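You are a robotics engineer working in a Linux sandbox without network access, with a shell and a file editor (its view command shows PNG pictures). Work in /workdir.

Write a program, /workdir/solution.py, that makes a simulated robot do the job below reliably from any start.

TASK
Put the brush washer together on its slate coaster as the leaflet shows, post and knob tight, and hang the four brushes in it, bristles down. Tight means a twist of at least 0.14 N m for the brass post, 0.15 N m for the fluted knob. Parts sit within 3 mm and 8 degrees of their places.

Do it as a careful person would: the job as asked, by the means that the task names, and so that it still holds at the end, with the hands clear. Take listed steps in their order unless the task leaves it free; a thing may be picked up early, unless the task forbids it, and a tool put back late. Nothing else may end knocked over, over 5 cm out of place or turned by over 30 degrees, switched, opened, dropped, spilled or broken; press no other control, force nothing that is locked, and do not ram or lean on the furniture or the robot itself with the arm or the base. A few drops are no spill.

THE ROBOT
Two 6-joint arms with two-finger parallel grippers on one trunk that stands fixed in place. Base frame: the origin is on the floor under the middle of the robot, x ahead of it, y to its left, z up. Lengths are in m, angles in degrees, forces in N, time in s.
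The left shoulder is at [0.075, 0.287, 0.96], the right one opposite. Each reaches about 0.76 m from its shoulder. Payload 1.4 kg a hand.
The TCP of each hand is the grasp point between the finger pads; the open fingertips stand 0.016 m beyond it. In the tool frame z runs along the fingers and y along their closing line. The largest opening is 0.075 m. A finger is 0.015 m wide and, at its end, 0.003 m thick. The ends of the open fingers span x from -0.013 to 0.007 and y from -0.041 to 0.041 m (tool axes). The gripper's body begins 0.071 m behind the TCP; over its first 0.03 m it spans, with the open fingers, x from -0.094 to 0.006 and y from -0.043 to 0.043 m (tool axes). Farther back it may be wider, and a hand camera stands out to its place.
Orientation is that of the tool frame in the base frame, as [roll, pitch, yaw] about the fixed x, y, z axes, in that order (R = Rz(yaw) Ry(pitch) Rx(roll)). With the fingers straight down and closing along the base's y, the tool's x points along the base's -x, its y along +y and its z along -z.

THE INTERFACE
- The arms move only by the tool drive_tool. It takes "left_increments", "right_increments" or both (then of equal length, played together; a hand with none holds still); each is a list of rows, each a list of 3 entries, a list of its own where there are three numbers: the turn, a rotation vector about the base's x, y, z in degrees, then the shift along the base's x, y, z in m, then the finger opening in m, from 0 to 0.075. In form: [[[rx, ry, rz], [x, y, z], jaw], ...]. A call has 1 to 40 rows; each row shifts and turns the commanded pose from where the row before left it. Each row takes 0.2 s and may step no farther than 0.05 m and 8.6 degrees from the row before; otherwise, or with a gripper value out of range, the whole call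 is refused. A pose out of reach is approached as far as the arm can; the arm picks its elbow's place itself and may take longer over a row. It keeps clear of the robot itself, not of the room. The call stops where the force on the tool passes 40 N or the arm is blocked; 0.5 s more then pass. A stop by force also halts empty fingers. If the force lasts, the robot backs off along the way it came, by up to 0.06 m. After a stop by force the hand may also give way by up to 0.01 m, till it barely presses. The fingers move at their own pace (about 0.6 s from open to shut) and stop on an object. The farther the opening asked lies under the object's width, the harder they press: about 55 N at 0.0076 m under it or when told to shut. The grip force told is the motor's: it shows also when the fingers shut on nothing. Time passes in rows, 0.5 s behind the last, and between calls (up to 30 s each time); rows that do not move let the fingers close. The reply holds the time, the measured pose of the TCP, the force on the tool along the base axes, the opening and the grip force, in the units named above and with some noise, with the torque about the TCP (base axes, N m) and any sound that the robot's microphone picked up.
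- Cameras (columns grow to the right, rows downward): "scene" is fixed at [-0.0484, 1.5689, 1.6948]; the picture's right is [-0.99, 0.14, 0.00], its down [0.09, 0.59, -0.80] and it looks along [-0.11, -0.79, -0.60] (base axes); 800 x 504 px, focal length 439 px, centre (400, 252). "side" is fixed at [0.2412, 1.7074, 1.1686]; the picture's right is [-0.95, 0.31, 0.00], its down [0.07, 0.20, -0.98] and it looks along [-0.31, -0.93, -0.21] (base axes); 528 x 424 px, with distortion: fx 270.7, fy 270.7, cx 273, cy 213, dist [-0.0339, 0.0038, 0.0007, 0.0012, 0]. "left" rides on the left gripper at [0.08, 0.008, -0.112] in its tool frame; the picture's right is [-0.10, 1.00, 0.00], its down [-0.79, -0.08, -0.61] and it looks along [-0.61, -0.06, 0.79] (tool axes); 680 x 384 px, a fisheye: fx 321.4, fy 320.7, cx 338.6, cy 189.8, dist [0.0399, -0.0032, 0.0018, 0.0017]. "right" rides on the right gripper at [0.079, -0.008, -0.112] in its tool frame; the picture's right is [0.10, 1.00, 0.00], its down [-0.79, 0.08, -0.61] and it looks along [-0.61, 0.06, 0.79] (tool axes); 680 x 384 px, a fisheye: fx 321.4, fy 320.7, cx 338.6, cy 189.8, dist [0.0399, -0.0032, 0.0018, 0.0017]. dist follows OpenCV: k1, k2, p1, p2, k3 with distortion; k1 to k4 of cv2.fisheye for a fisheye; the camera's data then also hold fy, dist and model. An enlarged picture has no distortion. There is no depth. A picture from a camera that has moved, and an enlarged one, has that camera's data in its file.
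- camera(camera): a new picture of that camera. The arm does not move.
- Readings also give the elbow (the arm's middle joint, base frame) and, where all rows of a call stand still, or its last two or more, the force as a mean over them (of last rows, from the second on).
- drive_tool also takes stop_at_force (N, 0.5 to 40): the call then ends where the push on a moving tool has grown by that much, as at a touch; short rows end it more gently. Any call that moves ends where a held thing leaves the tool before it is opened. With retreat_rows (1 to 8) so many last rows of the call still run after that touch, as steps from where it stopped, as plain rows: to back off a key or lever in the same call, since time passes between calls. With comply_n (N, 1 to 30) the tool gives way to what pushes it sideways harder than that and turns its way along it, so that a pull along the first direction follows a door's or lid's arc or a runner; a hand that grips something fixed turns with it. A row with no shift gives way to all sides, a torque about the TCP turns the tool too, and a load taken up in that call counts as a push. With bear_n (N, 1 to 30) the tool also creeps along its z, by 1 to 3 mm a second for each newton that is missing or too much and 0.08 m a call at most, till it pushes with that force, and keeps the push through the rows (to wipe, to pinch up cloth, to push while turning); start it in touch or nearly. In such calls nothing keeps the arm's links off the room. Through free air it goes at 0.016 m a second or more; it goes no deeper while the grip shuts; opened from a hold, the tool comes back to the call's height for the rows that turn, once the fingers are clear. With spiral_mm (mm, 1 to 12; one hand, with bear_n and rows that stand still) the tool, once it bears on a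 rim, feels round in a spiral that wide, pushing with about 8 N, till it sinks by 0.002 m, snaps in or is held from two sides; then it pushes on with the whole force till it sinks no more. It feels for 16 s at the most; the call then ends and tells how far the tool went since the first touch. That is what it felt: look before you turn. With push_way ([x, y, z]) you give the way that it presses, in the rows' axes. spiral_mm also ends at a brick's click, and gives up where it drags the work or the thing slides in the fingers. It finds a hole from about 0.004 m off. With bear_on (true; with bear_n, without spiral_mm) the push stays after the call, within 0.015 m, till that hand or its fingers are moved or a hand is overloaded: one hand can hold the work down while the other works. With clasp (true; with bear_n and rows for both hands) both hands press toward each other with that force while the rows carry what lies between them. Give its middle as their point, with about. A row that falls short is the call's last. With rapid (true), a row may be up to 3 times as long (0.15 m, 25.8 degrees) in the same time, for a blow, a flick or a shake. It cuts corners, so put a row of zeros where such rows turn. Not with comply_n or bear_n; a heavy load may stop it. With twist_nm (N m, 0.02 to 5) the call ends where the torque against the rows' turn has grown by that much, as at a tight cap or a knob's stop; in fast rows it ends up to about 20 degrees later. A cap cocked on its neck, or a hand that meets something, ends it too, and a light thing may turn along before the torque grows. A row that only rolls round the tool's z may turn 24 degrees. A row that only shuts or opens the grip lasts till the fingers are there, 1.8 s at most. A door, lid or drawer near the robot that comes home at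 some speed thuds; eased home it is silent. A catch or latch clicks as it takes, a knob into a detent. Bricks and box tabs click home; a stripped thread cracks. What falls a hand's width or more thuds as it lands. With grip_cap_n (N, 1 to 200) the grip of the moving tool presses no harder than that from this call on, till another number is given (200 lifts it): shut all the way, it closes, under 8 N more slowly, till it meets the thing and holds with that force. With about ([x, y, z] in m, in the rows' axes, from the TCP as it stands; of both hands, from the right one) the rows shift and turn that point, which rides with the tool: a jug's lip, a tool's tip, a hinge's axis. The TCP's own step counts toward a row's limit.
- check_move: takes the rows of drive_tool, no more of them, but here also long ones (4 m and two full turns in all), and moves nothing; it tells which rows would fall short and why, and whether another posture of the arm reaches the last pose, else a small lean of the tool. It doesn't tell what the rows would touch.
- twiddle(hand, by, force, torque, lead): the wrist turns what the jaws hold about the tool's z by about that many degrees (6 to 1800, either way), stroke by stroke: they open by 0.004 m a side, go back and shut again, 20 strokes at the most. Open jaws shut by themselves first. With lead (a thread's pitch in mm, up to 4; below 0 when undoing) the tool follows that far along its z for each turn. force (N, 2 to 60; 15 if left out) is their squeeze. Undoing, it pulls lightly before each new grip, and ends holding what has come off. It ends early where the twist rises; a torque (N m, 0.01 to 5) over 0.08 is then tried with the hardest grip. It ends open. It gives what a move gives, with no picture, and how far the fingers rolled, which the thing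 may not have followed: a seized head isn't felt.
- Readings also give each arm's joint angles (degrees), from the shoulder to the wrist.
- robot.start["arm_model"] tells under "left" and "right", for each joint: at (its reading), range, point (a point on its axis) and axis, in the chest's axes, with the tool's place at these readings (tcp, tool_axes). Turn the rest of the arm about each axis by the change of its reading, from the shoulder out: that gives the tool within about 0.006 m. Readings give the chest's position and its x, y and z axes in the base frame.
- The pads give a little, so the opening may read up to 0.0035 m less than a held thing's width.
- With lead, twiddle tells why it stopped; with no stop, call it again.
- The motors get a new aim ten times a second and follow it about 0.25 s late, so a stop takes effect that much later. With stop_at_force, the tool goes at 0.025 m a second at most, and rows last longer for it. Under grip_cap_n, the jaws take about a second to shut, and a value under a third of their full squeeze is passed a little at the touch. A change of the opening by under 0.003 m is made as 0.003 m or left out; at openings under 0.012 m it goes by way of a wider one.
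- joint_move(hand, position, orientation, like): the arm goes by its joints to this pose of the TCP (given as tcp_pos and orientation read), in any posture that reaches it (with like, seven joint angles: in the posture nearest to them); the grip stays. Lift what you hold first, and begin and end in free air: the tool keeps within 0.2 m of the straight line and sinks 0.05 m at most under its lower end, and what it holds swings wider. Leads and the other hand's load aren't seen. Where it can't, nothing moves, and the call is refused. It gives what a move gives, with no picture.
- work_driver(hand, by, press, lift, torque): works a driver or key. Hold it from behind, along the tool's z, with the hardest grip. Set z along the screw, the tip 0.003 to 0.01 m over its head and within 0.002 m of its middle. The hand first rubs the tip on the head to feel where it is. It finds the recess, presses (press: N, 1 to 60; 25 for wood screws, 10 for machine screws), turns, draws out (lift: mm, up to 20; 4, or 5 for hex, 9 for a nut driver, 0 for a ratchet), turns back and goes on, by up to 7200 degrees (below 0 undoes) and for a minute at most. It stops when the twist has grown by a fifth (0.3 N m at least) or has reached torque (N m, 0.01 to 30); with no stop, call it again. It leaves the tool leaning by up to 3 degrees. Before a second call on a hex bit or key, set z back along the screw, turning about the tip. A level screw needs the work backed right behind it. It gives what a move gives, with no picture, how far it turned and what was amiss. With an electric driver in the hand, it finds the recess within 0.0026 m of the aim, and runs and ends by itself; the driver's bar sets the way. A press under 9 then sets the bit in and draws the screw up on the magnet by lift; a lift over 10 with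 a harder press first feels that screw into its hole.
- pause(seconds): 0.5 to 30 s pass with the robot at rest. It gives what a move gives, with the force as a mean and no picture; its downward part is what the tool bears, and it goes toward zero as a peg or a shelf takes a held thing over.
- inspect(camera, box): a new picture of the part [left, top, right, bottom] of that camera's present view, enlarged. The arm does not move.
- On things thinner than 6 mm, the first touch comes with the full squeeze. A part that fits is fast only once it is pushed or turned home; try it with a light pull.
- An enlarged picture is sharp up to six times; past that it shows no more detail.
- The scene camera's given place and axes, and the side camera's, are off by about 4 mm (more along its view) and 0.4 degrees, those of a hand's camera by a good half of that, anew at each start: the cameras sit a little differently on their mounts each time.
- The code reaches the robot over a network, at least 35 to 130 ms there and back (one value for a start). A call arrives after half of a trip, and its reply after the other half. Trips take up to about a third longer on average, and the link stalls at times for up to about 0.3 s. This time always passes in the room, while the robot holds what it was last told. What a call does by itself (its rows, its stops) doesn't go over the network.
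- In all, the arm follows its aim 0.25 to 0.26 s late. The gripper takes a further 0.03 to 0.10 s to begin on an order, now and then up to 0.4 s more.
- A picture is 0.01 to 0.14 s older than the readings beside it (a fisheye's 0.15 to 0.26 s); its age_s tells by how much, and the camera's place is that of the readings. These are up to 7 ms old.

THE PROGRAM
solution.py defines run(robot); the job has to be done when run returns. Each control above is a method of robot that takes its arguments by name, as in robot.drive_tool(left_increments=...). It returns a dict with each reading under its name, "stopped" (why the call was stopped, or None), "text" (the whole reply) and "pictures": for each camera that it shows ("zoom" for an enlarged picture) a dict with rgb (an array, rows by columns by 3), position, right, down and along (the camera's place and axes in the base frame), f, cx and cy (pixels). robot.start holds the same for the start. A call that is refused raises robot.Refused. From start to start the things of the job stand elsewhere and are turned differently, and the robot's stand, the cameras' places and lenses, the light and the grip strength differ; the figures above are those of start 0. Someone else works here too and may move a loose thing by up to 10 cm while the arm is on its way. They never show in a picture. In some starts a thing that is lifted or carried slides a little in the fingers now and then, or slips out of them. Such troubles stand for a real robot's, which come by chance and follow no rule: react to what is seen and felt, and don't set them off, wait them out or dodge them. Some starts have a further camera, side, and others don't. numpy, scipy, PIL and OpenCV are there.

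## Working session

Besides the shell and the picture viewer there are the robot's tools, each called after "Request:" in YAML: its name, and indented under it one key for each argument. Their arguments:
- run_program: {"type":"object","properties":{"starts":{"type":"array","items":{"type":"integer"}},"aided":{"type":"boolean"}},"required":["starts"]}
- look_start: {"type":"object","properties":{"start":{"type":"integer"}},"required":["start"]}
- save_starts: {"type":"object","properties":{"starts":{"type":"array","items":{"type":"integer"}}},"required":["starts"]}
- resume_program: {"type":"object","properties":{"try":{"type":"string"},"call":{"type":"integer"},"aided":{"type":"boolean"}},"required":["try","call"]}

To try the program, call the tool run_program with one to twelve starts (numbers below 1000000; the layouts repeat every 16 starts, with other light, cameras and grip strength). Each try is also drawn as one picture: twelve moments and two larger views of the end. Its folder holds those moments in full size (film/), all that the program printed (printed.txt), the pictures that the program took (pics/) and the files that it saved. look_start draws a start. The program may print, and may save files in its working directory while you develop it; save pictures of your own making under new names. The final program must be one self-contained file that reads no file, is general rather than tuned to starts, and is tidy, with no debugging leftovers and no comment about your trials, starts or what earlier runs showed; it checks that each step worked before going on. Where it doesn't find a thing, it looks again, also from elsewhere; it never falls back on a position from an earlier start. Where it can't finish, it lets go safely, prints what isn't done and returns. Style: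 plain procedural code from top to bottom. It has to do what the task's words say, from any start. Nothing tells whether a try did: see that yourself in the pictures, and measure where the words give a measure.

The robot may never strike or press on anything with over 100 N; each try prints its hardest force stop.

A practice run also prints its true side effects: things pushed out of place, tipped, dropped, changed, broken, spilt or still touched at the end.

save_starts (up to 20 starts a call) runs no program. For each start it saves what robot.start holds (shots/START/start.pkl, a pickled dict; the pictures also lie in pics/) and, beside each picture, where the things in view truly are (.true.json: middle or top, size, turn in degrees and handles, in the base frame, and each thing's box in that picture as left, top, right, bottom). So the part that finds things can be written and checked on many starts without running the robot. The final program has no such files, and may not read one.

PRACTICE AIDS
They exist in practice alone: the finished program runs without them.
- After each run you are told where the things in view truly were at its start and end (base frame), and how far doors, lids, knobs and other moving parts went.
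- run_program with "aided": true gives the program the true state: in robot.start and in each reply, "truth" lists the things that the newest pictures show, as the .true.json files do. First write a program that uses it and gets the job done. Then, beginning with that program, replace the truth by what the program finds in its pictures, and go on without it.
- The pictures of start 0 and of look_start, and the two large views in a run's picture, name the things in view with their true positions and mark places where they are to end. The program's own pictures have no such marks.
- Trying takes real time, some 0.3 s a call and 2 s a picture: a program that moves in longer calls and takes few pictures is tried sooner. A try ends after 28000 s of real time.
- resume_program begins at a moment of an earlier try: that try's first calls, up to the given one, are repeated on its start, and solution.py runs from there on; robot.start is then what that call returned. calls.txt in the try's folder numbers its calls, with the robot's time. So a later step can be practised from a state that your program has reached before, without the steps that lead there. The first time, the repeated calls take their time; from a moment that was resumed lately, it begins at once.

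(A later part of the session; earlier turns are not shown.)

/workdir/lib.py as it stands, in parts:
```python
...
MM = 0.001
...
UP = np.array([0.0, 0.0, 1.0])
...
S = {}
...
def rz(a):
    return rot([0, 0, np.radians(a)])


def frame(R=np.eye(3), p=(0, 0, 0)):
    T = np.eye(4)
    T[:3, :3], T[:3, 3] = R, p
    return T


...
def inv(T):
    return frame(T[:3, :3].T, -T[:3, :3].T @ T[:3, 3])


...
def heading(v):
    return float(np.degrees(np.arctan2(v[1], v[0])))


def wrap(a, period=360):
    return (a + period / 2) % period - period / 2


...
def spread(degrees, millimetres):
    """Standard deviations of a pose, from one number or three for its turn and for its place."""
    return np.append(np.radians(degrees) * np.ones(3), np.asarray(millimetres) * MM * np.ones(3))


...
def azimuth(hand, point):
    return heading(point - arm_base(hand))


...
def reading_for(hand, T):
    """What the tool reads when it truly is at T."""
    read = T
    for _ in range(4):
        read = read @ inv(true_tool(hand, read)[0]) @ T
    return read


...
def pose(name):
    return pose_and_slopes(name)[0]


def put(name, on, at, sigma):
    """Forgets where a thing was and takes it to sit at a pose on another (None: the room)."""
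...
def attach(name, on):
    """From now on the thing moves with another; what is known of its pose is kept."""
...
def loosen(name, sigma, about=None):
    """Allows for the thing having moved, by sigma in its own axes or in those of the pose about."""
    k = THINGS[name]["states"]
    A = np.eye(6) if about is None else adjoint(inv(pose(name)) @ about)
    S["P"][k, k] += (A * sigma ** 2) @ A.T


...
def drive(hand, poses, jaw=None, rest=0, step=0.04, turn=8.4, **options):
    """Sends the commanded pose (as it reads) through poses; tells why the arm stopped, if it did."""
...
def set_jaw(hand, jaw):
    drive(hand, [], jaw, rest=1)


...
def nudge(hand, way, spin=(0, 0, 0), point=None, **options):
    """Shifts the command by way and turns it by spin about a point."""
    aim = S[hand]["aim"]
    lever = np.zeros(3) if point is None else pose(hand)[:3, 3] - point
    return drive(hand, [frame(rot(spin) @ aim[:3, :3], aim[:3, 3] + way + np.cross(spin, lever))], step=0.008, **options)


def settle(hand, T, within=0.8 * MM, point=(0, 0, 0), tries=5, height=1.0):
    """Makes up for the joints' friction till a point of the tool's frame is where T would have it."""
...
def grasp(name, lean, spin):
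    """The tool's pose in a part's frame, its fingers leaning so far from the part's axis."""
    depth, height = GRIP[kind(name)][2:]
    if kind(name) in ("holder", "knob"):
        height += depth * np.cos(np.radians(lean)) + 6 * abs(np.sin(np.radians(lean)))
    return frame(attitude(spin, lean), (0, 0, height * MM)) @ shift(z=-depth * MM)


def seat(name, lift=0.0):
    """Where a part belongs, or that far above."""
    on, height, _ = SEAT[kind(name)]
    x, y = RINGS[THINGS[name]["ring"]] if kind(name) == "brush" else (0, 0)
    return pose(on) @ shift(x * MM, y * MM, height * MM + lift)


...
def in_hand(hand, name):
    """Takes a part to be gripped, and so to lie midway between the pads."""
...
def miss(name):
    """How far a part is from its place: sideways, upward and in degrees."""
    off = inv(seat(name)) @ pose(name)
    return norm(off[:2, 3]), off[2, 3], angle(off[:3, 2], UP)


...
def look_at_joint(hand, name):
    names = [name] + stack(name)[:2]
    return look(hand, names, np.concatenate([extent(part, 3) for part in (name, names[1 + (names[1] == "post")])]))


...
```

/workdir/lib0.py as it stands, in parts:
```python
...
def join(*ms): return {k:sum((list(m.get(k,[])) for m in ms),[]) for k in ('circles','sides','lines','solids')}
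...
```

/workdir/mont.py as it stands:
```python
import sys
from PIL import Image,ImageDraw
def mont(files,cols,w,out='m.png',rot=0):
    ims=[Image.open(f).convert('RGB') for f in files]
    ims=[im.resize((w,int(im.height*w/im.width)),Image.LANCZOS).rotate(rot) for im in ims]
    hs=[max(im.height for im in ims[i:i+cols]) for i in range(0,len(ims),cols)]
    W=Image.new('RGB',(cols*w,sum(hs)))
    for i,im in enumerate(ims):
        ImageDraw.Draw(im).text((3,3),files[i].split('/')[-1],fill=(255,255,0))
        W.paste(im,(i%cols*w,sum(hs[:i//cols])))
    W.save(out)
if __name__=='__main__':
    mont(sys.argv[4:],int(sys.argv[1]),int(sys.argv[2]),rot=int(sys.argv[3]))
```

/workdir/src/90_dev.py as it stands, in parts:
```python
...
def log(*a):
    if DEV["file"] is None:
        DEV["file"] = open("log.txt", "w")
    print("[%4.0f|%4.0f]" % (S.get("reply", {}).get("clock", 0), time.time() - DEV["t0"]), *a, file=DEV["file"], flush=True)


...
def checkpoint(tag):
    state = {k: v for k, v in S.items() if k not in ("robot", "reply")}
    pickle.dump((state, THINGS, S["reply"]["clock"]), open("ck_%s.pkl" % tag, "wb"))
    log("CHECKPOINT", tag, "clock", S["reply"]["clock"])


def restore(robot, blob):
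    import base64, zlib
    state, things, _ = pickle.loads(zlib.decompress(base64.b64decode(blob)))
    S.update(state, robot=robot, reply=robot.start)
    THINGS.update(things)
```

```bash
cd /workdir && cut -c1-230 runs/008_start4/log.txt | sed 's/  */ /g'
```

```text
[ 2| 4] fit001 left x1.0 sur 2 fingers left 0.90/258 d1.0mm 0.2deg
[ 2| 4] truth: 
[ 2| 4] fit002 left x1.0 sur 19 coaster 0.81/440 d29.0mm 4.3deg | pot 0.86/124 d16.3mm 4.3deg | sieve 0.86/184 d7.8mm 4.4deg | holder 0.00/0 d17.8mm 4.3deg | knob 0.50/50 d45.3mm 4.3deg | post 0.62/110 d18.8mm 4.9deg | brush
[ 2| 5] fit003 left x1.0 sur 19 coaster 0.81/440 d29.0mm 4.3deg | pot 0.86/124 d16.3mm 4.3deg | sieve 0.86/184 d7.8mm 4.4deg | knob 0.50/50 d45.3mm 4.3deg | post 0.62/110 d18.8mm 4.9deg | brush 0 0.59/39 d49.4mm 8.6deg | bru
[ 2| 5] fit004 left x1.0 sur 19 coaster 0.81/440 d29.0mm 4.3deg | pot 0.87/124 d16.3mm 4.3deg | sieve 0.87/184 d7.7mm 4.4deg | knob 0.50/50 d45.3mm 4.3deg | post 0.63/109 d18.8mm 4.8deg | brush 0 0.61/39 d49.6mm 8.6deg | bru
[ 2| 5] fit005 left x1.0 sur 19 coaster 0.81/440 d29.0mm 4.3deg | pot 0.87/124 d16.3mm 4.3deg | sieve 0.87/184 d7.7mm 4.4deg | knob 0.50/50 d45.3mm 4.3deg | post 0.63/109 d18.8mm 4.8deg | brush 0 0.61/39 d49.6mm 8.6deg | bru
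[ 2| 5] fit006 left x1.0 sur 19 coaster 0.81/440 d29.0mm 4.3deg | pot 0.87/124 d16.3mm 4.3deg | sieve 0.87/184 d7.7mm 4.4deg | knob 0.50/50 d45.3mm 4.3deg | post 0.63/109 d18.8mm 4.8deg | brush 0 0.61/39 d49.6mm 8.6deg
[ 2| 5] truth: coaster [-1. -0. 0.] z740 tilt 0/0 yaw -43.0 | pot [-1. 0. 0.] z740 tilt 0/0 yaw 101.0 | sieve [0. 0. 0.] z740 tilt 0/0 yaw 76.0 | knob [ 0. -1. 0.] z740 tilt 0/0 yaw 171.0 | post [1. 1. 1.] z746 ti
[ 6| 12] fit007 left x1.0 sur 1 fingers left 0.94/258 d0.1mm 0.1deg
[ 6| 12] truth: 
[ 6| 12] fit008 left x1.0 sur 12 coaster 0.86/211 d13.7mm 0.8deg | pot 0.95/46 d10.8mm 0.8deg | sieve 0.70/183 d11.9mm 0.8deg | holder 0.81/81 d10.6mm 0.8deg | knob 0.71/41 d16.6mm 0.8deg | post 0.64/106 d11.7mm 0.8deg | brus
[ 6| 13] fit009 left x1.0 sur 11 coaster 0.85/211 d13.7mm 0.8deg | pot 0.94/46 d10.8mm 0.8deg | sieve 0.71/184 d11.9mm 0.8deg | holder 0.80/81 d10.6mm 0.8deg | knob 0.73/41 d16.6mm 0.8deg | post 0.63/106 d11.7mm 0.8deg | brus
[ 6| 13] fit010 left x1.0 sur 11 coaster 0.85/211 d13.7mm 0.8deg | pot 0.94/46 d10.8mm 0.8deg | sieve 0.71/184 d11.9mm 0.8deg | holder 0.80/81 d10.6mm 0.8deg | knob 0.73/41 d16.6mm 0.8deg | post 0.63/106 d11.7mm 0.8deg | brus
[ 6| 13] fit011 left x1.0 sur 11 coaster 0.85/211 d13.7mm 0.8deg | pot 0.94/46 d10.8mm 0.8deg | sieve 0.71/184 d11.9mm 0.8deg | holder 0.80/81 d10.6mm 0.8deg | knob 0.73/41 d16.6mm 0.8deg | post 0.63/106 d11.7mm 0.8deg | brus
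[ 6| 13] truth: coaster [-1. -0. 0.] z740 tilt 0/0 yaw -43.0 | pot [-0. 0. 0.] z740 tilt 0/0 yaw 101.0 | sieve [0. 0. 0.] z740 tilt 0/0 yaw 76.0 | holder [-0. 1. -0.] z740 tilt 0/0 yaw 165.0 | knob [ 0. -1. 0.] z7
[ 6| 15] fit012 left x3.1 sur 20 fingers left 0.86/309 d0.5mm 0.3deg
[ 6| 15] truth: 
[ 9| 20] fit013 right x1.0 sur 2 fingers right 0.97/254 d2.1mm 0.1deg
[ 9| 20] truth: 
[ 9| 20] fit014 right x1.0 sur 23 coaster 0.90/395 d22.7mm 2.1deg | pot 0.61/221 d39.4mm 2.0deg | sieve 0.83/112 d48.8mm 2.0deg | holder 0.62/87 d56.5mm 2.0deg | knob 0.61/49 d40.9mm 2.0deg | post 0.73/77 d62.6mm 2.0deg | bru
[ 9| 20] truth: coaster [-1. -1. 0.] z740 tilt 0/0 yaw -43.0 | pot [-1. 1. 0.] z740 tilt 0/0 yaw 101.0 | sieve [0. 1. 0.] z740 tilt 0/0 yaw 76.0 | holder [-0. 2. 0.] z740 tilt 0/0 yaw 165.0 | knob [ 1. -1. 0.] z7
[ 12| 25] fit015 right x1.0 sur 1 fingers right 0.97/256 d0.1mm 0.0deg
[ 12| 25] truth: 
[ 12| 25] fit016 right x1.0 sur 17 coaster 0.90/73 d7.3mm 0.5deg | pot 0.00/0 d8.4mm 0.5deg | sieve 0.00/0 d9.2mm 0.5deg | holder 0.00/0 d9.6mm 0.5deg | knob 0.65/43 d7.9mm 0.5deg | post 0.00/0 d10.2mm 0.5deg | brush 0 0.85/11
[ 12| 25] fit017 right x1.0 sur 17 coaster 0.90/73 d7.3mm 0.5deg | sieve 0.00/0 d9.2mm 0.5deg | holder 0.00/0 d9.6mm 0.5deg | knob 0.65/43 d7.9mm 0.5deg | post 0.00/0 d10.2mm 0.5deg | brush 0 0.85/112 d6.7mm 0.2deg | brush 1 0
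[ 12| 25] fit018 right x1.0 sur 17 coaster 0.90/73 d7.3mm 0.5deg | holder 0.00/0 d9.6mm 0.5deg | knob 0.65/43 d7.9mm 0.5deg | post 0.00/0 d10.2mm 0.5deg | brush 0 0.85/112 d6.7mm 0.2deg | brush 1 0.71/119 d6.2mm 1.1deg | brush
[ 12| 25] fit019 right x1.0 sur 17 coaster 0.90/73 d7.3mm 0.5deg | knob 0.65/43 d7.9mm 0.5deg | post 0.00/0 d10.2mm 0.5deg | brush 0 0.85/112 d6.7mm 0.2deg | brush 1 0.71/119 d6.2mm 1.1deg | brush 2 0.87/127 d6.3mm 0.4deg | br
[ 12| 26] fit020 right x1.0 sur 17 coaster 0.90/73 d7.3mm 0.5deg | knob 0.65/43 d7.9mm 0.5deg | brush 0 0.85/112 d6.7mm 0.2deg | brush 1 0.71/119 d6.2mm 1.1deg | brush 2 0.87/127 d6.3mm 0.4deg | brush 3 0.93/136 d6.2mm 1.2deg
[ 12| 26] truth: coaster [-1. -0. 0.] z740 tilt 0/0 yaw -43.0 | knob [ 1. -1. 0.] z740 tilt 0/0 yaw 171.0 | brush 0 [-1. -1. 0.] z753 tilt 90/90 yaw -92.0 | brush 1 [-1. -2. -1.] z753 tilt 90/90 yaw -92.0 | brush 2 [
[ 12| 28] fit021 right x3.1 sur 21 fingers right 0.86/307 d0.5mm 0.3deg
[ 12| 28] truth: 
[ 12| 28] plan pot (np.float64(0.018540208402560432), 'left', 20, np.int64(240), 330)
[ 16| 34] fit022 left x2.7 sur 7 pot 0.86/1084 d4.3mm 0.4deg
[ 16| 34] truth: pot [-1. 1. 0.] z740 tilt 0/0 yaw 101.0
[ 18| 38] fit023 left x2.2 sur 0 pot 0.90/1063 d0.5mm 0.0deg
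[ 18| 38] truth: pot [-1. 1. 0.] z740 tilt 0/0 yaw 101.0
[ 21| 42] gripped pot 0.007 [-0.25 -0.01 -0.11 0.49 0.31 -0.04]
[ 23| 47] fit024 left x2.0 sur 0 pot 0.87/884 d1.1mm 0.1deg
[ 23| 47] truth: pot [-1. 1. 1.] z774 tilt 1/1 yaw 101.0
[ 25| 54] fit025 left x2.2 sur 4 pot 0.91/954 d0.1mm 0.0deg | coaster 0.86/658 d3.7mm 0.4deg
[ 25| 54] truth: pot [-0. 1. 0.] z776 tilt 1/1 yaw 90.0 | coaster [-1. -0. 0.] z740 tilt 0/0 yaw -43.0
[ 26| 56] step 19.0 [-0.08 -0.23 19.23] 0.4 lag [ 3.43 -0.93 3.96] [0.7, 0.9, -0.6]
[ 27| 57] step 15.0 [ 0.57 0.26 16.66] 0.3 lag [ 2.95 -0.92 2.34] [0.5, -0.2, -1.5]
[ 27| 59] fit026 left x2.2 sur 1 pot 0.91/952 d0.0mm 0.0deg | coaster 0.84/679 d0.4mm 0.0deg
[ 27| 59] truth: pot [-0. -0. -0.] z772 tilt 0/0 yaw 90.0 | coaster [-1. -0. 0.] z740 tilt 0/0 yaw -43.0
[ 28| 60] step 12.0 [-0.1 0.49 12.87] 0.4 lag [ 2.9 -1.39 2.04] [0.0, 1.2, -1.0]
[ 29| 62] step 10.0 [-0.68 0.2 10.03] 0.4 lag [ 3.33 -2.02 2.08] [-0.4, 0.6, -0.6]
[ 29| 65] fit027 left x2.2 sur 1 pot 0.92/940 d0.0mm 0.0deg | coaster 0.85/723 d0.6mm 0.1deg
[ 29| 65] truth: pot [-0. 1. 0.] z765 tilt 0/0 yaw 90.0 | coaster [-1. -0. 0.] z740 tilt 0/0 yaw -43.0
[ 30| 66] step 9.0 [-1.48 0.04 8.56] 0.6 lag [ 4. -3.08 2.55] [-0.4, 1.3, -1.0]
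[ 30| 68] fit028 left x2.2 sur 1 pot 0.91/936 d0.0mm 0.0deg | coaster 0.84/738 d0.3mm 0.0deg
[ 30| 68] truth: pot [-1. 1. 0.] z764 tilt 1/1 yaw 90.0 | coaster [-1. -0. 0.] z740 tilt 0/0 yaw -43.0
[ 31| 69] step 9.0 [0.83 0.34 7.69] 0.1 lag [ 3.26 -3.06 4.18] [1.0, -1.4, -1.4]
[ 31| 71] fit029 left x2.1 sur 2 pot 0.93/928 d0.0mm 0.0deg | coaster 0.85/736 d0.7mm 0.1deg
[ 31| 71] truth: pot [-0. 1. -0.] z763 tilt 0/0 yaw 90.0 | coaster [-1. -0. 0.] z740 tilt 0/0 yaw -43.0
[ 32| 72] step 4.0 [1.92 0.11 6.62] 0.3 lag [ 2.05 -2.2 1.82] [-0.1, -0.1, -0.9]
[ 33| 74] step 2.3 [-1.12 -0.34 1.66] 0.2 lag [ 3.17 -2.67 2.73] [0.3, 0.1, -0.3]
[ 34| 75] step 0.7 [-0.7 -0.24 1.16] 0.1 lag [ 3.82 -3.08 2.24] [-1.1, 0.7, -0.2]
[ 34| 77] step -1.0 [-0.69 0.04 0.09] 0.1 lag [ 4.3 -3.59 1.17] [-3.0, 1.7, 0.7]
[ 34| 79] fit030 left x2.1 sur 1 pot 0.86/884 d0.1mm 0.0deg | coaster 0.84/809 d0.4mm 0.1deg
[ 34| 79] truth: pot [-0. 1. -0.] z756 tilt 0/0 yaw 90.0 | coaster [-1. -0. 0.] z740 tilt 0/0 yaw -43.0
[ 37| 84] fit031 left x2.6 sur 9 pot 0.85/1097 d2.4mm 0.6deg | coaster 0.86/648 d1.2mm 0.1deg
[ 37| 84] truth: pot [-0. 1. -0.] z756 tilt 0/0 yaw 90.0 | coaster [-1. -0. 0.] z740 tilt 0/0 yaw -43.0
[ 37| 84] placed pot (0.0008087581446817877, np.float64(0.0001452179482812621), 0.035463983429595405)
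[ 37| 84] CHECKPOINT pot clock 36.7
[ 37| 85] plan sieve (np.float64(0.4934555941418885), 'left', 20, np.int64(285), 330)
[ 41| 91] fit032 left x3.7 sur 2 sieve 0.89/701 d1.7mm 0.2deg
[ 41| 91] truth: sieve [0. 1. 0.] z740 tilt 0/0 yaw 76.0
[ 42| 95] fit033 left x3.2 sur 1 sieve 0.89/767 d0.3mm 0.1deg
[ 42| 95] truth: sieve [0. 1. 0.] z740 tilt 0/0 yaw 76.0
[ 48| 102] gripped sieve 0.0168 [-0.14 0.08 -0.12 0.68 -0.19 0.17]
[ 49| 106] fit034 left x2.7 sur 0 sieve 0.97/651 d1.0mm 0.2deg
[ 49| 106] truth: sieve [0. 1. 1.] z774 tilt 1/1 yaw 71.0
[ 53| 115] fit035 left x2.7 sur 3 sieve 0.95/642 d0.0mm 0.0deg | pot 0.93/576 d1.0mm 0.2deg | coaster 0.85/337 d0.9mm 0.2deg
[ 53| 115] truth: sieve [-1. 1. -0.] z837 tilt 0/0 yaw 40.0 | pot [-0. 1. -0.] z756 tilt 0/0 yaw 90.0 | coaster [-1. -0. 0.] z740 tilt 0/0 yaw -43.0
[ 54| 117] step 64.0 [-0.23 -0.53 61.99] 0.4 lag [ 0.17 0.97 -1.79] [0.4, -0.5, 0.3]
[ 55| 119] step 60.0 [ 0.39 0.08 60.09] 0.4 lag [ 0.24 0.6 -1.88] [-0.2, 0.3, 0.2]
[ 55| 120] fit036 left x2.7 sur 3 sieve 0.89/646 d0.1mm 0.1deg | pot 0.89/568 d0.9mm 0.0deg | coaster 0.86/474 d0.9mm 0.1deg
[ 55| 120] truth: sieve [-1. 1. -0.] z819 tilt 0/0 yaw 40.0 | pot [-0. 1. -0.] z756 tilt 0/0 yaw 90.0 | coaster [-1. -0. 0.] z740 tilt 0/0 yaw -43.0
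[ 56| 122] step 57.0 [-0.25 0.74 56.48] 0.4 lag [ 0.79 0.53 -1.07] [-0.6, -0.3, 0.0]
[ 57| 123] step 55.0 [ 0.85 0.24 54.19] 0.4 lag [ 1.03 -0.32 -0.25] [-6.2, 3.9, -0.6]
[ 57| 125] fit037 left x2.7 sur 2 sieve 0.91/646 d0.0mm 0.0deg | pot 0.85/587 d0.8mm 0.1deg | coaster 0.84/533 d0.7mm 0.1deg
[ 57| 125] truth: sieve [-1. 1. 0.] z814 tilt 0/0 yaw 40.0 | pot [-0. 1. -0.] z756 tilt 0/0 yaw 90.0 | coaster [-1. -0. 0.] z740 tilt 0/0 yaw -43.0
[ 58| 127] step 49.0 [-0.63 -0.48 48.82] 0.4 lag [ 0.66 0.37 -0.12] [-2.6, 1.3, 1.3]
[ 59| 129] step 32.3 [ 0.27 0.66 32.42] 0.4 lag [ 1.58 0.4 -0.3 ] [0.2, -0.2, 0.3]
[ 60| 131] step 15.7 [ 0.13 -0.25 14.61] 0.5 lag [1.43 0.63 0.74] [-0.8, 0.8, -0.1]
[ 61| 134] step -1.0 [ 0.02 -0.63 0.36] 0.4 lag [ 0.98 0.79 -0.67] [2.6, -1.3, 0.4]
[ 61| 135] fit038 left x2.4 sur 2 sieve 0.94/130 d0.1mm 0.0deg | pot 0.87/870 d0.4mm 0.0deg | coaster 0.86/711 d0.4mm 0.1deg
[ 61| 135] truth: sieve [-1. 1. 0.] z760 tilt 0/0 yaw 40.0 | pot [-0. 1. -0.] z756 tilt 0/0 yaw 90.0 | coaster [-1. -0. 0.] z740 tilt 0/0 yaw -43.0
[ 64| 141] fit039 left x2.9 sur 3 sieve 0.92/315 d1.1mm 0.5deg | pot 0.87/937 d1.1mm 0.1deg | coaster 0.85/697 d1.1mm 0.0deg
[ 64| 141] truth: sieve [-1. 1. 0.] z760 tilt 0/0 yaw 40.0 | pot [-0. 1. -0.] z756 tilt 0/0 yaw 90.0 | coaster [-1. -0. 0.] z740 tilt 0/0 yaw -43.0
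[ 64| 141] placed sieve (0.0005414260362202049, np.float64(0.00031256847282767897), 0.06622816935644303)
[ 64| 141] CHECKPOINT sieve clock 63.6
[ 64| 141] plan post (np.float64(0.5911350360375802), 'left', 20, np.int64(120), 330)
[ 68| 147] fit040 left x3.8 sur 11 post 0.84/383 d2.3mm 0.8deg
[ 68| 147] truth: post [1. 2. 1.] z746 tilt 0/0 yaw -130.0
[ 70| 150] fit041 left x3.0 sur 4 post 0.76/420 d1.7mm 0.0deg
[ 70| 150] truth: post [1. 2. 0.] z746 tilt 0/0 yaw -130.0
[ 72| 153] gripped post 0.0168 [-0.27 -0.31 -0.21 -0.7 -0.16 0.56]
[ 74| 156] fit042 left x2.5 sur 1 post 0.69/425 d1.7mm 0.4deg
[ 74| 156] truth: post [1. 1. 2.] z775 tilt 2/1 yaw -130.0
[ 78| 165] fit043 left x1.9 sur 9 post 0.77/359 d0.3mm 0.4deg | pot 0.91/671 d0.5mm 0.6deg | coaster 0.82/333 d0.4mm 0.5deg
[ 78| 165] truth: post [ 0. 0. -1.] z830 tilt 2/1 yaw -135.0 | pot [-0. 1. -0.] z756 tilt 0/0 yaw 90.0 | coaster [-1. -0. 0.] z740 tilt 0/0 yaw -43.0
[ 80| 167] step 23.0 [-0.09 1.65 22.01] 0.4 lag [2.52 0.3 2.82] [3.2, -2.4, 0.0]
[ 80| 168] step 19.0 [-0.81 -0.89 21.19] 0.3 lag [1.87 0.78 0.41] [0.4, -1.2, 0.2]
[ 80| 169] fit044 left x1.9 sur 2 post 0.81/358 d0.2mm 0.0deg | pot 0.92/675 d0.3mm 0.1deg | coaster 0.82/319 d0.3mm 0.0deg
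[ 80| 169] truth: post [ 0. 1. -1.] z822 tilt 0/1 yaw -135.0 | pot [-0. 1. -0.] z756 tilt 0/0 yaw 90.0 | coaster [-1. -0. 0.] z740 tilt 0/0 yaw -43.0
[ 81| 171] step 16.0 [ 0.9 0.82 15.91] 0.2 lag [ 1.98 -0.21 0.49] [0.4, -1.3, -0.8]
[ 82| 173] step 14.0 [-0.03 0.05 14.19] 0.2 lag [ 2.09 -0.22 0.28] [1.0, 0.1, 1.0]
[ 82| 174] fit045 left x1.9 sur 1 post 0.77/359 d0.1mm 0.0deg | pot 0.90/653 d0.2mm 0.1deg | coaster 0.84/375 d0.2mm 0.0deg
[ 82| 174] truth: post [ 0. 1. -1.] z815 tilt 0/1 yaw -135.0 | pot [-0. 1. -0.] z756 tilt 0/0 yaw 90.0 | coaster [-1. -0. 0.] z740 tilt 0/0 yaw -43.0
[ 82| 174] CHECKPOINT over clock 82.1
[ 83| 176] step 9.0 [ 1. -0.41 9.11] 0.2 lag [ 0.97 -1.48 0.28] [-0.8, -1.1, 1.2]
[ 84| 178] step 7.0 [-0.58 0.74 7.44] 0.2 lag [ 1.75 -0.77 -0.13] [-0.8, 0.2, -0.4]
[ 85| 180] step 6.0 [-0.61 -0.17 6.09] 0.3 lag [ 1.69 -0.2 -0.27] [-1.5, -0.7, 0.1]
[ 85| 182] fit046 left x1.9 sur 2 post 0.76/358 d0.2mm 0.0deg | pot 0.91/652 d0.4mm 0.1deg | coaster 0.84/430 d0.5mm 0.0deg
[ 85| 182] truth: post [ 1. 0. -1.] z806 tilt 0/1 yaw -135.0 | pot [-0. 1. -0.] z756 tilt 0/0 yaw 90.0 | coaster [-1. -0. 0.] z740 tilt 0/0 yaw -43.0
[ 85| 182] CHECKPOINT on clock 84.7
```

```bash
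cd /workdir && cat > build.py <<'E'
import sys,glob,re,base64,zlib
final=len(sys.argv)>1 and sys.argv[1]=='final'
out=''
files=sorted(glob.glob('src/[0-8]*.py'))
for f in files: out+=open(f).read()
if final:
    out=''.join(l for l in out.splitlines(True) if not l.rstrip().endswith('# dev'))
else:
    out+=open('src/90_dev.py').read()
    open('lib.py','w').write(out)
    for f in sys.argv[1:]:
        if f.endswith('.pkl'): out+='\n\nBLOB = %r\n'%base64.b64encode(zlib.compress(open(f,'rb').read()))
        else: out+='\n\n'+open(f).read()
open('solution.py','w').write(out)
compile(out,'solution.py','exec')
E
cat > dev/x3.py <<'E'
def state(hand, tag):
    r = S["reply"]
    off = inv(seat("post")) @ pose(hand) @ inv(grasp("post", 20, 0))
    log(tag, "tool", off[:3, 3] / MM, "yaw %.0f" % heading(pose(hand)[:3, 1]), "lag", (S[hand]["aim"] - S[hand]["read"])[:3, 3] / MM, "F", r[hand + "_ft_force"], "M", r[hand + "_wrist_torque"], "w", S[hand]["width"], r["stopped"], r.get("sound"))
def run(robot):
    restore(robot, BLOB)
    hand = "left"; name = "post"; lean = 20
    for k in range(6):
        nudge(hand, -1.5 * MM * UP); state(hand, "push")
    look_at_joint(hand, "post")
    az = azimuth(hand, pose("pot")[:3, 3])
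    yaw = heading(pose(hand)[:3, 1]) - 90
    for n in range(8):
        axis = seat("post")[:3, 3]
        start = pose(hand)
        lag = S[hand]["aim"][2, 3] - S[hand]["read"][2, 3]
        by = wrap(yaw - az) + 70
        G = inv(frame(p=pose("post")[:3, 3])) @ start
        z = pose("post")[2, 3] - 0.004
        poses = [reading_for(hand, frame(rz(-a), [*axis[:2], z - a / 360 * 1.25 * MM]) @ G) for a in np.linspace(0, by, int(by / 8) + 2)[1:]]
        drive(hand, poses, twist_nm=0.25); state(hand, "turned %.0f" % by)
        set_jaw(hand, 0.030); state(hand, "open")
        S[hand]["holds"] = None
        attach("post", "pot"); loosen("post", spread([1, 1, 3], [1, 1, 1]))
        look_at_joint(hand, "post"); log("post", miss("post"), heading(pose("post")[:3, 0]))
        h = heading(pose("post")[:3, 0])
        now = heading(pose(hand)[:3, 1]) - 90
        yaw = az + 50 + wrap(h - az - 50, 60)
        at = lambda a: frame(p=pose("post")[:3, 3]) @ grasp("post", lean, a)
        drive(hand, [reading_for(hand, at(a)) for a in np.linspace(now, now + wrap(yaw - now - 90) + 90, 9)[1:]], rapid=True, turn=24, rest=1); state(hand, "back")
        look_at_joint(hand, "post")
        settle(hand, at(yaw), 1 * MM)
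        set_jaw(hand, 0); state(hand, "shut")
        in_hand(hand, "post")
    print(S["reply"]["text"])
    checkpoint("s8")
E
python3 build.py dev/x3.py runs/008_start4/ck_on.pkl; tail -3 runs/008_start4/calls.txt
```

```text
87 84.0 s drive_tool
88 84.7 s drive_tool
89 84.8 s inspect
```

Request:
resume_program:
  try: "008_start4"
  call: 89
  aided: true

```text
start 4: the program ran to its end; ended at 174 s after 71 calls; force stops 0; side effects: bw post is still touched; picture: runs/009_start4/film.png
truly, at the start (base frame, m): slate coaster middle [0.385, 0.06, 0.751], turned -43.0 degrees; steel rinsing pot middle [0.331, 0.241, 0.768], turned 101.0 degrees; sieve plate middle [0.472, 0.268, 0.76], turned 76.0 degrees; brush holder middle [0.361, 0.384, 0.751], turned 165.0 degrees; wash brush middle [0.554, -0.111, 0.76], turned -92.0 degrees; wash brush middle [0.552, -0.154, 0.76], turned -92.0 degrees; wash brush middle [0.55, -0.198, 0.76], turned -92.0 degrees; wash brush middle [0.548, -0.242, 0.76], turned -92.0 degrees; brass post middle [0.522, 0.371, 0.788], turned -130.0 degrees; fluted knob middle [0.601, -0.001, 0.749], turned 171.0 degrees; post block middle [0.522, 0.371, 0.752], turned -130.0 degrees; brush rest middle [0.551, -0.176, 0.751], turned -2.0 degrees
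truly, at the end (base frame, m): slate coaster middle [0.385, 0.059, 0.751], turned -43.0 degrees; steel rinsing pot middle [0.384, 0.059, 0.784], turned 81.0 degrees; sieve plate middle [0.385, 0.059, 0.78], turned 32.0 degrees; brush holder middle [0.361, 0.384, 0.751], turned 165.0 degrees; wash brush middle [0.554, -0.111, 0.76], turned -92.0 degrees; wash brush middle [0.552, -0.154, 0.76], turned -92.0 degrees; wash brush middle [0.55, -0.198, 0.76], turned -92.0 degrees; wash brush middle [0.548, -0.242, 0.76], turned -92.0 degrees; brass post middle [0.384, 0.059, 0.844], turned -15.0 degrees; fluted knob middle [0.601, -0.001, 0.749], turned 171.0 degrees; brush rest middle [0.551, -0.176, 0.751], turned -2.0 degrees; post block middle [0.515, 0.37, 0.752], turned -130.0 degrees; leaflet middle [0.717, 0.271, 0.873], turned -91.0 degrees
clock: 174.1
left_tcp_pos: [0.3825, 0.0415, 0.8506]
left_orientation: [-173.8, 23.5, -156.0]
left_ft_force: [-1.6, 2.6, 0.3]
left_mean force: [-1.03, 1.97, -0.16]
left_wrist_torque: [-0.14, -0.07, -0.06]
left_gripper_width: 0.0168
left_grasp_force: 58.9
left_joint angles: [40.9, 26.1, 0.0, 102.5, 35.1, 108.3, 61.0]
left_elbow: [0.1631, 0.2109, 1.197]
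right_tcp_pos: [0.3866, -0.3848, 0.9603]
right_orientation: [-179.8, 16.7, 171.4]
right_ft_force: [0.8, -0.4, 0.2]
right_mean force: [0.24, 0.11, 0.21]
right_wrist_torque: [0.0, 0.0, -0.02]
right_gripper_width: 0.0751
right_grasp_force: 0.1
right_joint angles: [-14.5, 8.5, 0.0, 99.3, 55.6, 88.5, -5.7]
right_elbow: [0.1171, -0.315, 1.2211]
left joints allow a turn about the tool's z of: [190.0, -50.0]
chest position: [-0.0, 0.0001, 0.9601]
chest axes: [[1.0, 0.0, 0.0], [0.0, 1.0, 0.0], [0.0, 0.0, 1.0]]
```

```bash
cd /workdir && grep -v " fit0" runs/009_start4/log.txt | cut -c1-200 | sed 's/  */ /g; s/np.float64//g; s/| coaster.*//' | head -75;  python3 mont.py 3 500 0 runs/009_start4/fit00[1-3].jpg
```

```text
[ 86| 105] push tool [ 0.13 -1.64 3.67] yaw 105 lag [ 2.49 -0.1 -0.37] F [-2.7, 2.4, -0.6] M [-0.06, 0.13, -0.01] w 0.0168 None None
[ 86| 106] push tool [ 0.43 -1.94 3.73] yaw 105 lag [ 2.19 -0.5 -1.97] F [1.0, -0.5, 0.6] M [-0.02, 0.23, -0.01] w 0.0168 None None
[ 87| 108] push tool [ 0.03 -1.79 3.32] yaw 105 lag [ 2.39 -0.1 -3.07] F [1.8, -0.4, 3.4] M [0.03, 0.32, -0.07] w 0.0168 None None
[ 88| 109] push tool [ 0.03 -1.98 3.32] yaw 105 lag [ 2.19 -0.1 -4.57] F [1.7, -1.0, 3.8] M [0.04, 0.34, -0.03] w 0.0168 None None
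[ 89| 110] push tool [-0.02 -2.56 2.8 ] yaw 105 lag [ 1.69 -0. -5.57] F [-4.1, 4.8, 2.5] M [-0.04, 0.28, -0.05] w 0.0168 None None
[ 90| 112] push tool [ 0.26 -2.85 2.71] yaw 105 lag [ 1.39 -0.3 -6.97] F [-0.7, -0.6, 4.1] M [0.06, 0.29, -0.02] w 0.0168 None None
[ 90| 114] truth: post [ 1. 1. -0.] z805 tilt 0/0 yaw -136.0 | pot [-0. 1. -0.] z756 tilt 0/0 yaw 90.0 
[ 94| 121] turned 121 tool [-5.31 0.15 3.25] yaw -16 lag [-0.72 2.18 -5.37] F [-2.0, 1.0, 0.5] M [0.05, 0.08, 0.09] w 0.0168 None None
[ 95| 122] open tool [-5.38 -0.03 1.62] yaw -17 lag [-1.02 2.38 -3.67] F [-1.4, 0.5, 0.1] M [-0.01, -0.03, 0.03] w 0.0299 None None
[ 95| 124] truth: post [-2. -1. -2.] z805 tilt 1/0 yaw 103.0 | pot [-1. 2. -0.] z756 tilt 0/0 yaw 87.0 
[ 95| 124] post (0.002401364441080346, (0.002788522171461638), 1.008732388349864) 133.44175681220713
[ 97| 126] back tool [-1.56 0.9 3.84] yaw 103 lag [ 0.58 -1.13 -0.94] F [0.0, -0.6, 1.0] M [-0.04, 0.03, -0.03] w 0.0299 None None
[ 97| 127] truth: post [-1. 1. -0.] z805 tilt 0/0 yaw 103.0 | pot [-1. 1. -0.] z756 tilt 0/0 yaw 87.0 
[ 100| 130] shut tool [-0.7 0.08 3.99] yaw 104 lag [ 0.68 -0.01 0.12] F [-1.1, 1.6, -0.7] M [-0.11, -0.04, -0.01] w 0.0171 None None
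[ 104| 137] turned 120 tool [-2.75 1.06 3.16] yaw -16 lag [ 1.16 2.38 -4.06] F [3.1, -1.7, 2.6] M [-0.06, 0.01, 0.06] w 0.0168 None None
[ 105| 138] open tool [-1.59 0.23 2.68] yaw -16 lag [ 0.36 1.18 -3.56] F [-2.5, 0.9, 0.0] M [0.0, 0.07, 0.03] w 0.0299 None None
[ 105| 140] truth: post [-2. -2. -3.] z804 tilt 1/0 yaw -16.0 | pot [-1. 1. -0.] z756 tilt 0/0 yaw 87.0 
[ 105| 140] post (0.0024146507085431408, (0.002354291790138685), 1.0298951202169866) 14.507110445853241
[ 108| 142] back tool [-3.21 0.48 3.04] yaw 104 lag [-0.32 0.85 -0.58] F [-1.9, 0.9, -0.7] M [-0.05, 0.04, -0.01] w 0.0299 None None
[ 108| 145] truth: post [-1. 1. -0.] z804 tilt 1/0 yaw -16.0 | pot [-1. 1. -1.] z756 tilt 0/0 yaw 87.0 
[ 111| 148] shut tool [ 0.55 -0.15 5.86] yaw 105 lag [0.49 0.17 0.17] F [-1.3, 0.5, 0.5] M [-0.05, -0.04, -0.04] w 0.0168 None None
[ 115| 155] turned 121 tool [-1.21 0.38 4.63] yaw -16 lag [ 0.33 0.36 -3.6 ] F [-1.7, 0.8, 0.5] M [-0.06, 0.07, 0.08] w 0.0168 None None
[ 116| 157] open tool [-1.6 -0.14 2.27] yaw -16 lag [-0.27 0.86 -1.2 ] F [0.7, -1.0, 0.8] M [0.01, 0.03, 0.0] w 0.0299 None None
[ 116| 159] truth: post [-2. -2. -2.] z804 tilt 2/0 yaw -136.0 | pot [-1. 1. -1.] z756 tilt 0/0 yaw 86.0 
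[ 116| 159] post (0.0020665664637108685, (0.0018441418043199098), 1.4335332695788359) -106.21597678406029
[ 119| 161] back tool [-1.04 -0.09 2.17] yaw 104 lag [-0.72 -0.86 0.17] F [2.2, -1.6, -0.8] M [-0.01, -0.02, -0.01] w 0.0299 None None
[ 119| 163] truth: post [-1. 1. -0.] z804 tilt 1/0 yaw -136.0 | pot [-1. 1. -1.] z756 tilt 0/0 yaw 86.0 
[ 122| 166] shut tool [-0.61 0.63 4.09] yaw 104 lag [ 0.27 -1.05 1.43] F [-0.5, 0.1, 0.2] M [0.04, 0.05, -0.05] w 0.0168 None None
[ 126| 174] turned 120 tool [-0.54 -0.4 2.84] yaw -16 lag [-0.14 1.14 -3.39] F [-8.3, 3.9, 0.8] M [0.03, -0.19, 0.1] w 0.0168 None None
[ 127| 175] open tool [-0.09 0.03 1.6 ] yaw -17 lag [ 0.16 0.74 -2.09] F [-2.2, 0.1, 0.3] M [0.03, -0.01, 0.02] w 0.0299 None None
[ 127| 176] truth: post [-2. -2. -3.] z803 tilt 1/0 yaw 104.0 | pot [-1. 1. -0.] z756 tilt 0/0 yaw 85.0 
[ 127| 176] post (0.0020955430906369247, (0.0014887485869704564), 1.231381128117952) 133.95455209958826
[ 130| 179] back tool [-0.34 1.29 2.5 ] yaw 104 lag [ 0.77 -0.96 -0.62] F [-1.4, 3.0, -0.1] M [-0.07, 0.02, 0.01] w 0.0299 None None
[ 130| 181] truth: post [-1. 0. -0.] z803 tilt 1/0 yaw 104.0 | pot [-1. 1. -0.] z756 tilt 0/0 yaw 85.0 
[ 134| 184] shut tool [-0.37 0.82 0.97] yaw 104 lag [-0.35 1.22 0.81] F [-2.7, 1.8, 0.4] M [-0.01, -0.01, 0.03] w 0.0168 None None
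[ 137| 191] turned 120 tool [-0.79 -0.48 0.47] yaw -16 lag [-0.08 1.35 -4.25] F [2.1, -3.6, 1.3] M [0.13, 0.09, 0.1] w 0.0168 None None
[ 138| 193] open tool [-0.83 0.3 -1.26] yaw -16 lag [ 0.52 1.45 -2.45] F [-2.5, 0.2, 0.2] M [0.02, -0.02, 0.07] w 0.0299 None None
[ 138| 194] truth: post [-2. -2. -2.] z803 tilt 2/0 yaw -16.0 | pot [-1. 1. -0.] z756 tilt 0/0 yaw 83.0 
[ 138| 194] post (0.002141443596230332, (0.0011009977130937987), 1.431760888781808) 14.599550948095272
[ 141| 196] back tool [-1.56 0.78 2.77] yaw 105 lag [ 0.73 -0.09 -1.24] F [-1.5, 1.3, -0.4] M [-0.05, 0.0, -0.03] w 0.0299 None None
[ 141| 198] truth: post [-1. 0. 0.] z803 tilt 1/0 yaw -16.0 | pot [-1. 1. -0.] z756 tilt 0/0 yaw 83.0 
[ 142| 200] shut tool [-0.82 0.65 3.32] yaw 105 lag [ 0.53 -0.39 -1.34] F [0.1, 0.6, -0.4] M [-0.06, -0.06, -0.04] w 0.0168 None None
[ 146| 208] turned 121 tool [-1.99 1. 2.48] yaw -16 lag [ 1.5 2.64 -3.87] F [-6.5, 4.7, 0.1] M [-0.01, 0.04, 0.11] w 0.0168 None None
[ 147| 210] open tool [-1.07 0.16 0.88] yaw -16 lag [ 0.7 1.64 -2.27] F [-0.7, -0.3, 0.2] M [0.0, 0.01, 0.04] w 0.0299 None None
[ 147| 211] truth: post [-2. -2. -2.] z802 tilt 2/0 yaw -136.0 | pot [-1. 1. -0.] z756 tilt 0/0 yaw 83.0 
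[ 147| 211] post (0.0022459645446108608, (0.0004941720768154578), 1.5194568132705388) -105.86080480519284
[ 150| 214] back tool [-1.26 1.85 2.07] yaw 104 lag [ 1.45 -0.89 -0.97] F [-1.2, 1.4, -0.3] M [0.0, 0.04, -0.02] w 0.0299 None None
[ 150| 215] truth: post [-1. 0. -1.] z802 tilt 1/0 yaw -136.0 | pot [-1. 1. -0.] z756 tilt 0/0 yaw 83.0 
[ 155| 219] shut tool [ 0.33 -0.06 0.99] yaw 104 lag [ 0.37 1.08 -0.59] F [1.0, -0.8, 0.5] M [0.04, 0.02, 0.05] w 0.0168 None None
[ 158| 227] turned 121 tool [-1.02 -0.27 0.33] yaw -16 lag [-0.11 0.34 -3.92] F [-1.1, 0.0, 1.1] M [-0.01, 0.07, 0.08] w 0.0168 None None
[ 159| 228] open tool [-0.97 -0.02 -0.51] yaw -16 lag [-0.01 0.24 -3.02] F [-1.8, 0.0, 0.7] M [0.02, 0.05, 0.05] w 0.0299 None None
[ 159| 230] truth: post [-2. -2. -3.] z802 tilt 2/0 yaw 104.0 | pot [-1. 1. -0.] z756 tilt 0/0 yaw 82.0 
[ 159| 230] post (0.001955646510808044, (0.0003405882240943292), 1.4633801939463176) 134.05841634422737
[ 162| 232] back tool [-1.81 0.74 2.45] yaw 104 lag [ 0.41 0.11 -1.57] F [0.4, 0.1, 0.6] M [-0.02, 0.02, -0.01] w 0.0299 None None
[ 162| 234] truth: post [-1. 0. -1.] z802 tilt 1/0 yaw 104.0 | pot [-1. 1. -0.] z756 tilt 0/0 yaw 82.0 
[ 164| 237] shut tool [-0.76 0.79 3.04] yaw 104 lag [ 0.66 0.3 -1.87] F [-0.8, 0.0, 1.0] M [-0.15, -0.07, 0.0] w 0.0168 None None
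[ 168| 248] turned 121 tool [-0.93 0.63 1.66] yaw -16 lag [ 1.32 2.01 -3.5 ] F [-2.8, 1.3, 1.0] M [0.14, 0.16, 0.05] w 0.0168 None None
[ 169| 249] open tool [-0. 0.88 -0.31] yaw -16 lag [ 1.22 1.21 -1.4 ] F [-1.1, 0.6, 0.0] M [-0.01, 0.0, 0.03] w 0.0299 None None
[ 169| 251] truth: post [-1. -2. -2.] z802 tilt 2/0 yaw -15.0 | pot [ 0. 1. -0.] z756 tilt 0/0 yaw 81.0 
[ 169| 251] post (0.001961716511947814, (-9.578784271602192e-05), 1.3577866713413493) 15.187801298087027
[ 172| 253] back tool [-2.18 0.61 2.31] yaw 105 lag [ 0.31 0.17 -2.07] F [-0.9, 1.0, 0.1] M [0.0, 0.02, 0.0] w 0.0299 None None
[ 172| 256] truth: pot [ 0. 1. -0.] z756 tilt 0/0 yaw 81.0 
[ 174| 259] shut tool [-0.58 1.4 -0.11] yaw 105 lag [ 0.55 -0.76 -1.38] F [-1.6, 2.6, 0.3] M [-0.14, -0.07, -0.06] w 0.0168 None None
[ 174| 259] CHECKPOINT s8 clock 174.1
```

View /workdir/m.png

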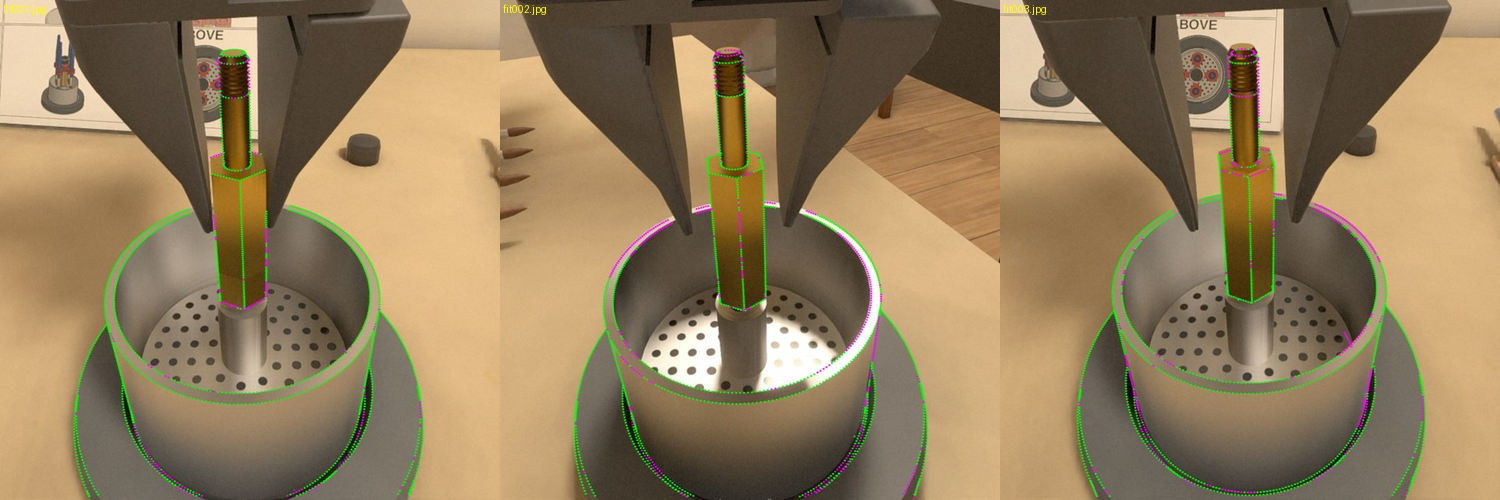

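```bash
cd /workdir && tail -2 runs/009_start4/calls.txt; cat > dev/x3.py <<'E'
def state(hand, tag):
    r = S["reply"]
    off = inv(seat("post")) @ pose(hand) @ inv(grasp("post", 20, 0))
    log(tag, "tool", off[:3, 3] / MM, "yaw %.0f" % heading(pose(hand)[:3, 1]), "lag", (S[hand]["aim"] - S[hand]["read"])[:3, 3] / MM, "%.1f" % wrap(heading(S[hand]["aim"][:3, 1]) - heading(S[hand]["read"][:3, 1])), "F", r[hand + "_ft_force"], "M", r[hand + "_wrist_torque"], "w", S[hand]["width"], r["stopped"], [v for k, v in r.items() if "sound" in k or "hear" in k])
def run(robot):
    restore(robot, BLOB)
    hand = "left"; name = "post"; lean = 20
    az = azimuth(hand, pose("pot")[:3, 3])
    yaw = heading(pose(hand)[:3, 1]) - 90
    for n in range(6):
        axis = seat("post")[:3, 3]
        start = pose(hand)
        by = wrap(yaw - az) + 70
        G = inv(frame(p=pose("post")[:3, 3])) @ start
        z = pose("post")[2, 3] - 0.004
        poses = [reading_for(hand, frame(rz(-a), [*axis[:2], z - a / 360 * 1.25 * MM]) @ G) for a in np.linspace(0, by, int(by / (8 if n < 3 else 4)) + 2)[1:]]
        if n < 3:
            drive(hand, poses, twist_nm=0.25); state(hand, "turned %.0f" % by)
        else:
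            for i in range(0, len(poses), 2):
                drive(hand, poses[i:i + 2]); state(hand, "  part %d" % i)
                if abs(S["reply"][hand + "_wrist_torque"][2]) > 0.45: break
        set_jaw(hand, 0.030); state(hand, "open")
        S[hand]["holds"] = None
        at = inv(pose("pot")) @ pose("post")
        put("post", "pot", frame(rz(heading(at[:3, 0])), (0, 0, 0.045)), spread([.1, .1, 3], [.1, .1, 1]))
        loosen("pot", spread([.1, .1, 0], [.5, .5, .05]))
        look_at_joint(hand, "post"); log("post", miss("post"), heading(pose("post")[:3, 0]))
        h = heading(pose("post")[:3, 0])
        now = heading(pose(hand)[:3, 1]) - 90
        yaw = az + 50 + wrap(h - az - 50, 60)
        at = lambda a: frame(p=pose("post")[:3, 3]) @ grasp("post", lean, a)
        drive(hand, [reading_for(hand, at(a)) for a in np.linspace(now, now + wrap(yaw - now - 90) + 90, 9)[1:]], rapid=True, turn=24, rest=1); state(hand, "back")
        look_at_joint(hand, "post")
        settle(hand, at(yaw), 1 * MM)
        set_jaw(hand, 0); state(hand, "shut")
        in_hand(hand, "post")
        checkpoint("t%d" % n)
E
python3 build.py dev/x3.py runs/009_start4/ck_s8.pkl
```

```text
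159 173.1 s drive_tool
160 174.1 s drive_tool
```

Request:
resume_program:
  try: "009_start4"
  call: 160
  aided: true

```text
start 4: the program ran to its end; ended at 270 s after 90 calls; force stops 0; side effects: bw post is still touched; picture: runs/010_start4/film.png
truly, at the start (base frame, m): slate coaster middle [0.385, 0.06, 0.751], turned -43.0 degrees; steel rinsing pot middle [0.331, 0.241, 0.768], turned 101.0 degrees; sieve plate middle [0.472, 0.268, 0.76], turned 76.0 degrees; brush holder middle [0.361, 0.384, 0.751], turned 165.0 degrees; wash brush middle [0.554, -0.111, 0.76], turned -92.0 degrees; wash brush middle [0.552, -0.154, 0.76], turned -92.0 degrees; wash brush middle [0.55, -0.198, 0.76], turned -92.0 degrees; wash brush middle [0.548, -0.242, 0.76], turned -92.0 degrees; brass post middle [0.522, 0.371, 0.788], turned -130.0 degrees; fluted knob middle [0.601, -0.001, 0.749], turned 171.0 degrees; post block middle [0.522, 0.371, 0.752], turned -130.0 degrees; brush rest middle [0.551, -0.176, 0.751], turned -2.0 degrees
truly, at the end (base frame, m): slate coaster middle [0.385, 0.059, 0.751], turned -43.0 degrees; steel rinsing pot middle [0.385, 0.059, 0.784], turned -139.0 degrees; sieve plate middle [0.384, 0.059, 0.78], turned 171.0 degrees; brush holder middle [0.361, 0.384, 0.751], turned 165.0 degrees; wash brush middle [0.554, -0.111, 0.76], turned -92.0 degrees; wash brush middle [0.552, -0.154, 0.76], turned -92.0 degrees; wash brush middle [0.55, -0.198, 0.76], turned -92.0 degrees; wash brush middle [0.548, -0.242, 0.76], turned -92.0 degrees; brass post middle [0.385, 0.058, 0.843], turned -15.0 degrees; fluted knob middle [0.601, -0.001, 0.749], turned 171.0 degrees; brush rest middle [0.551, -0.176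, 0.751], turned -2.0 degrees; post block middle [0.515, 0.37, 0.752], turned -130.0 degrees; leaflet middle [0.717, 0.271, 0.873], turned -91.0 degrees
```

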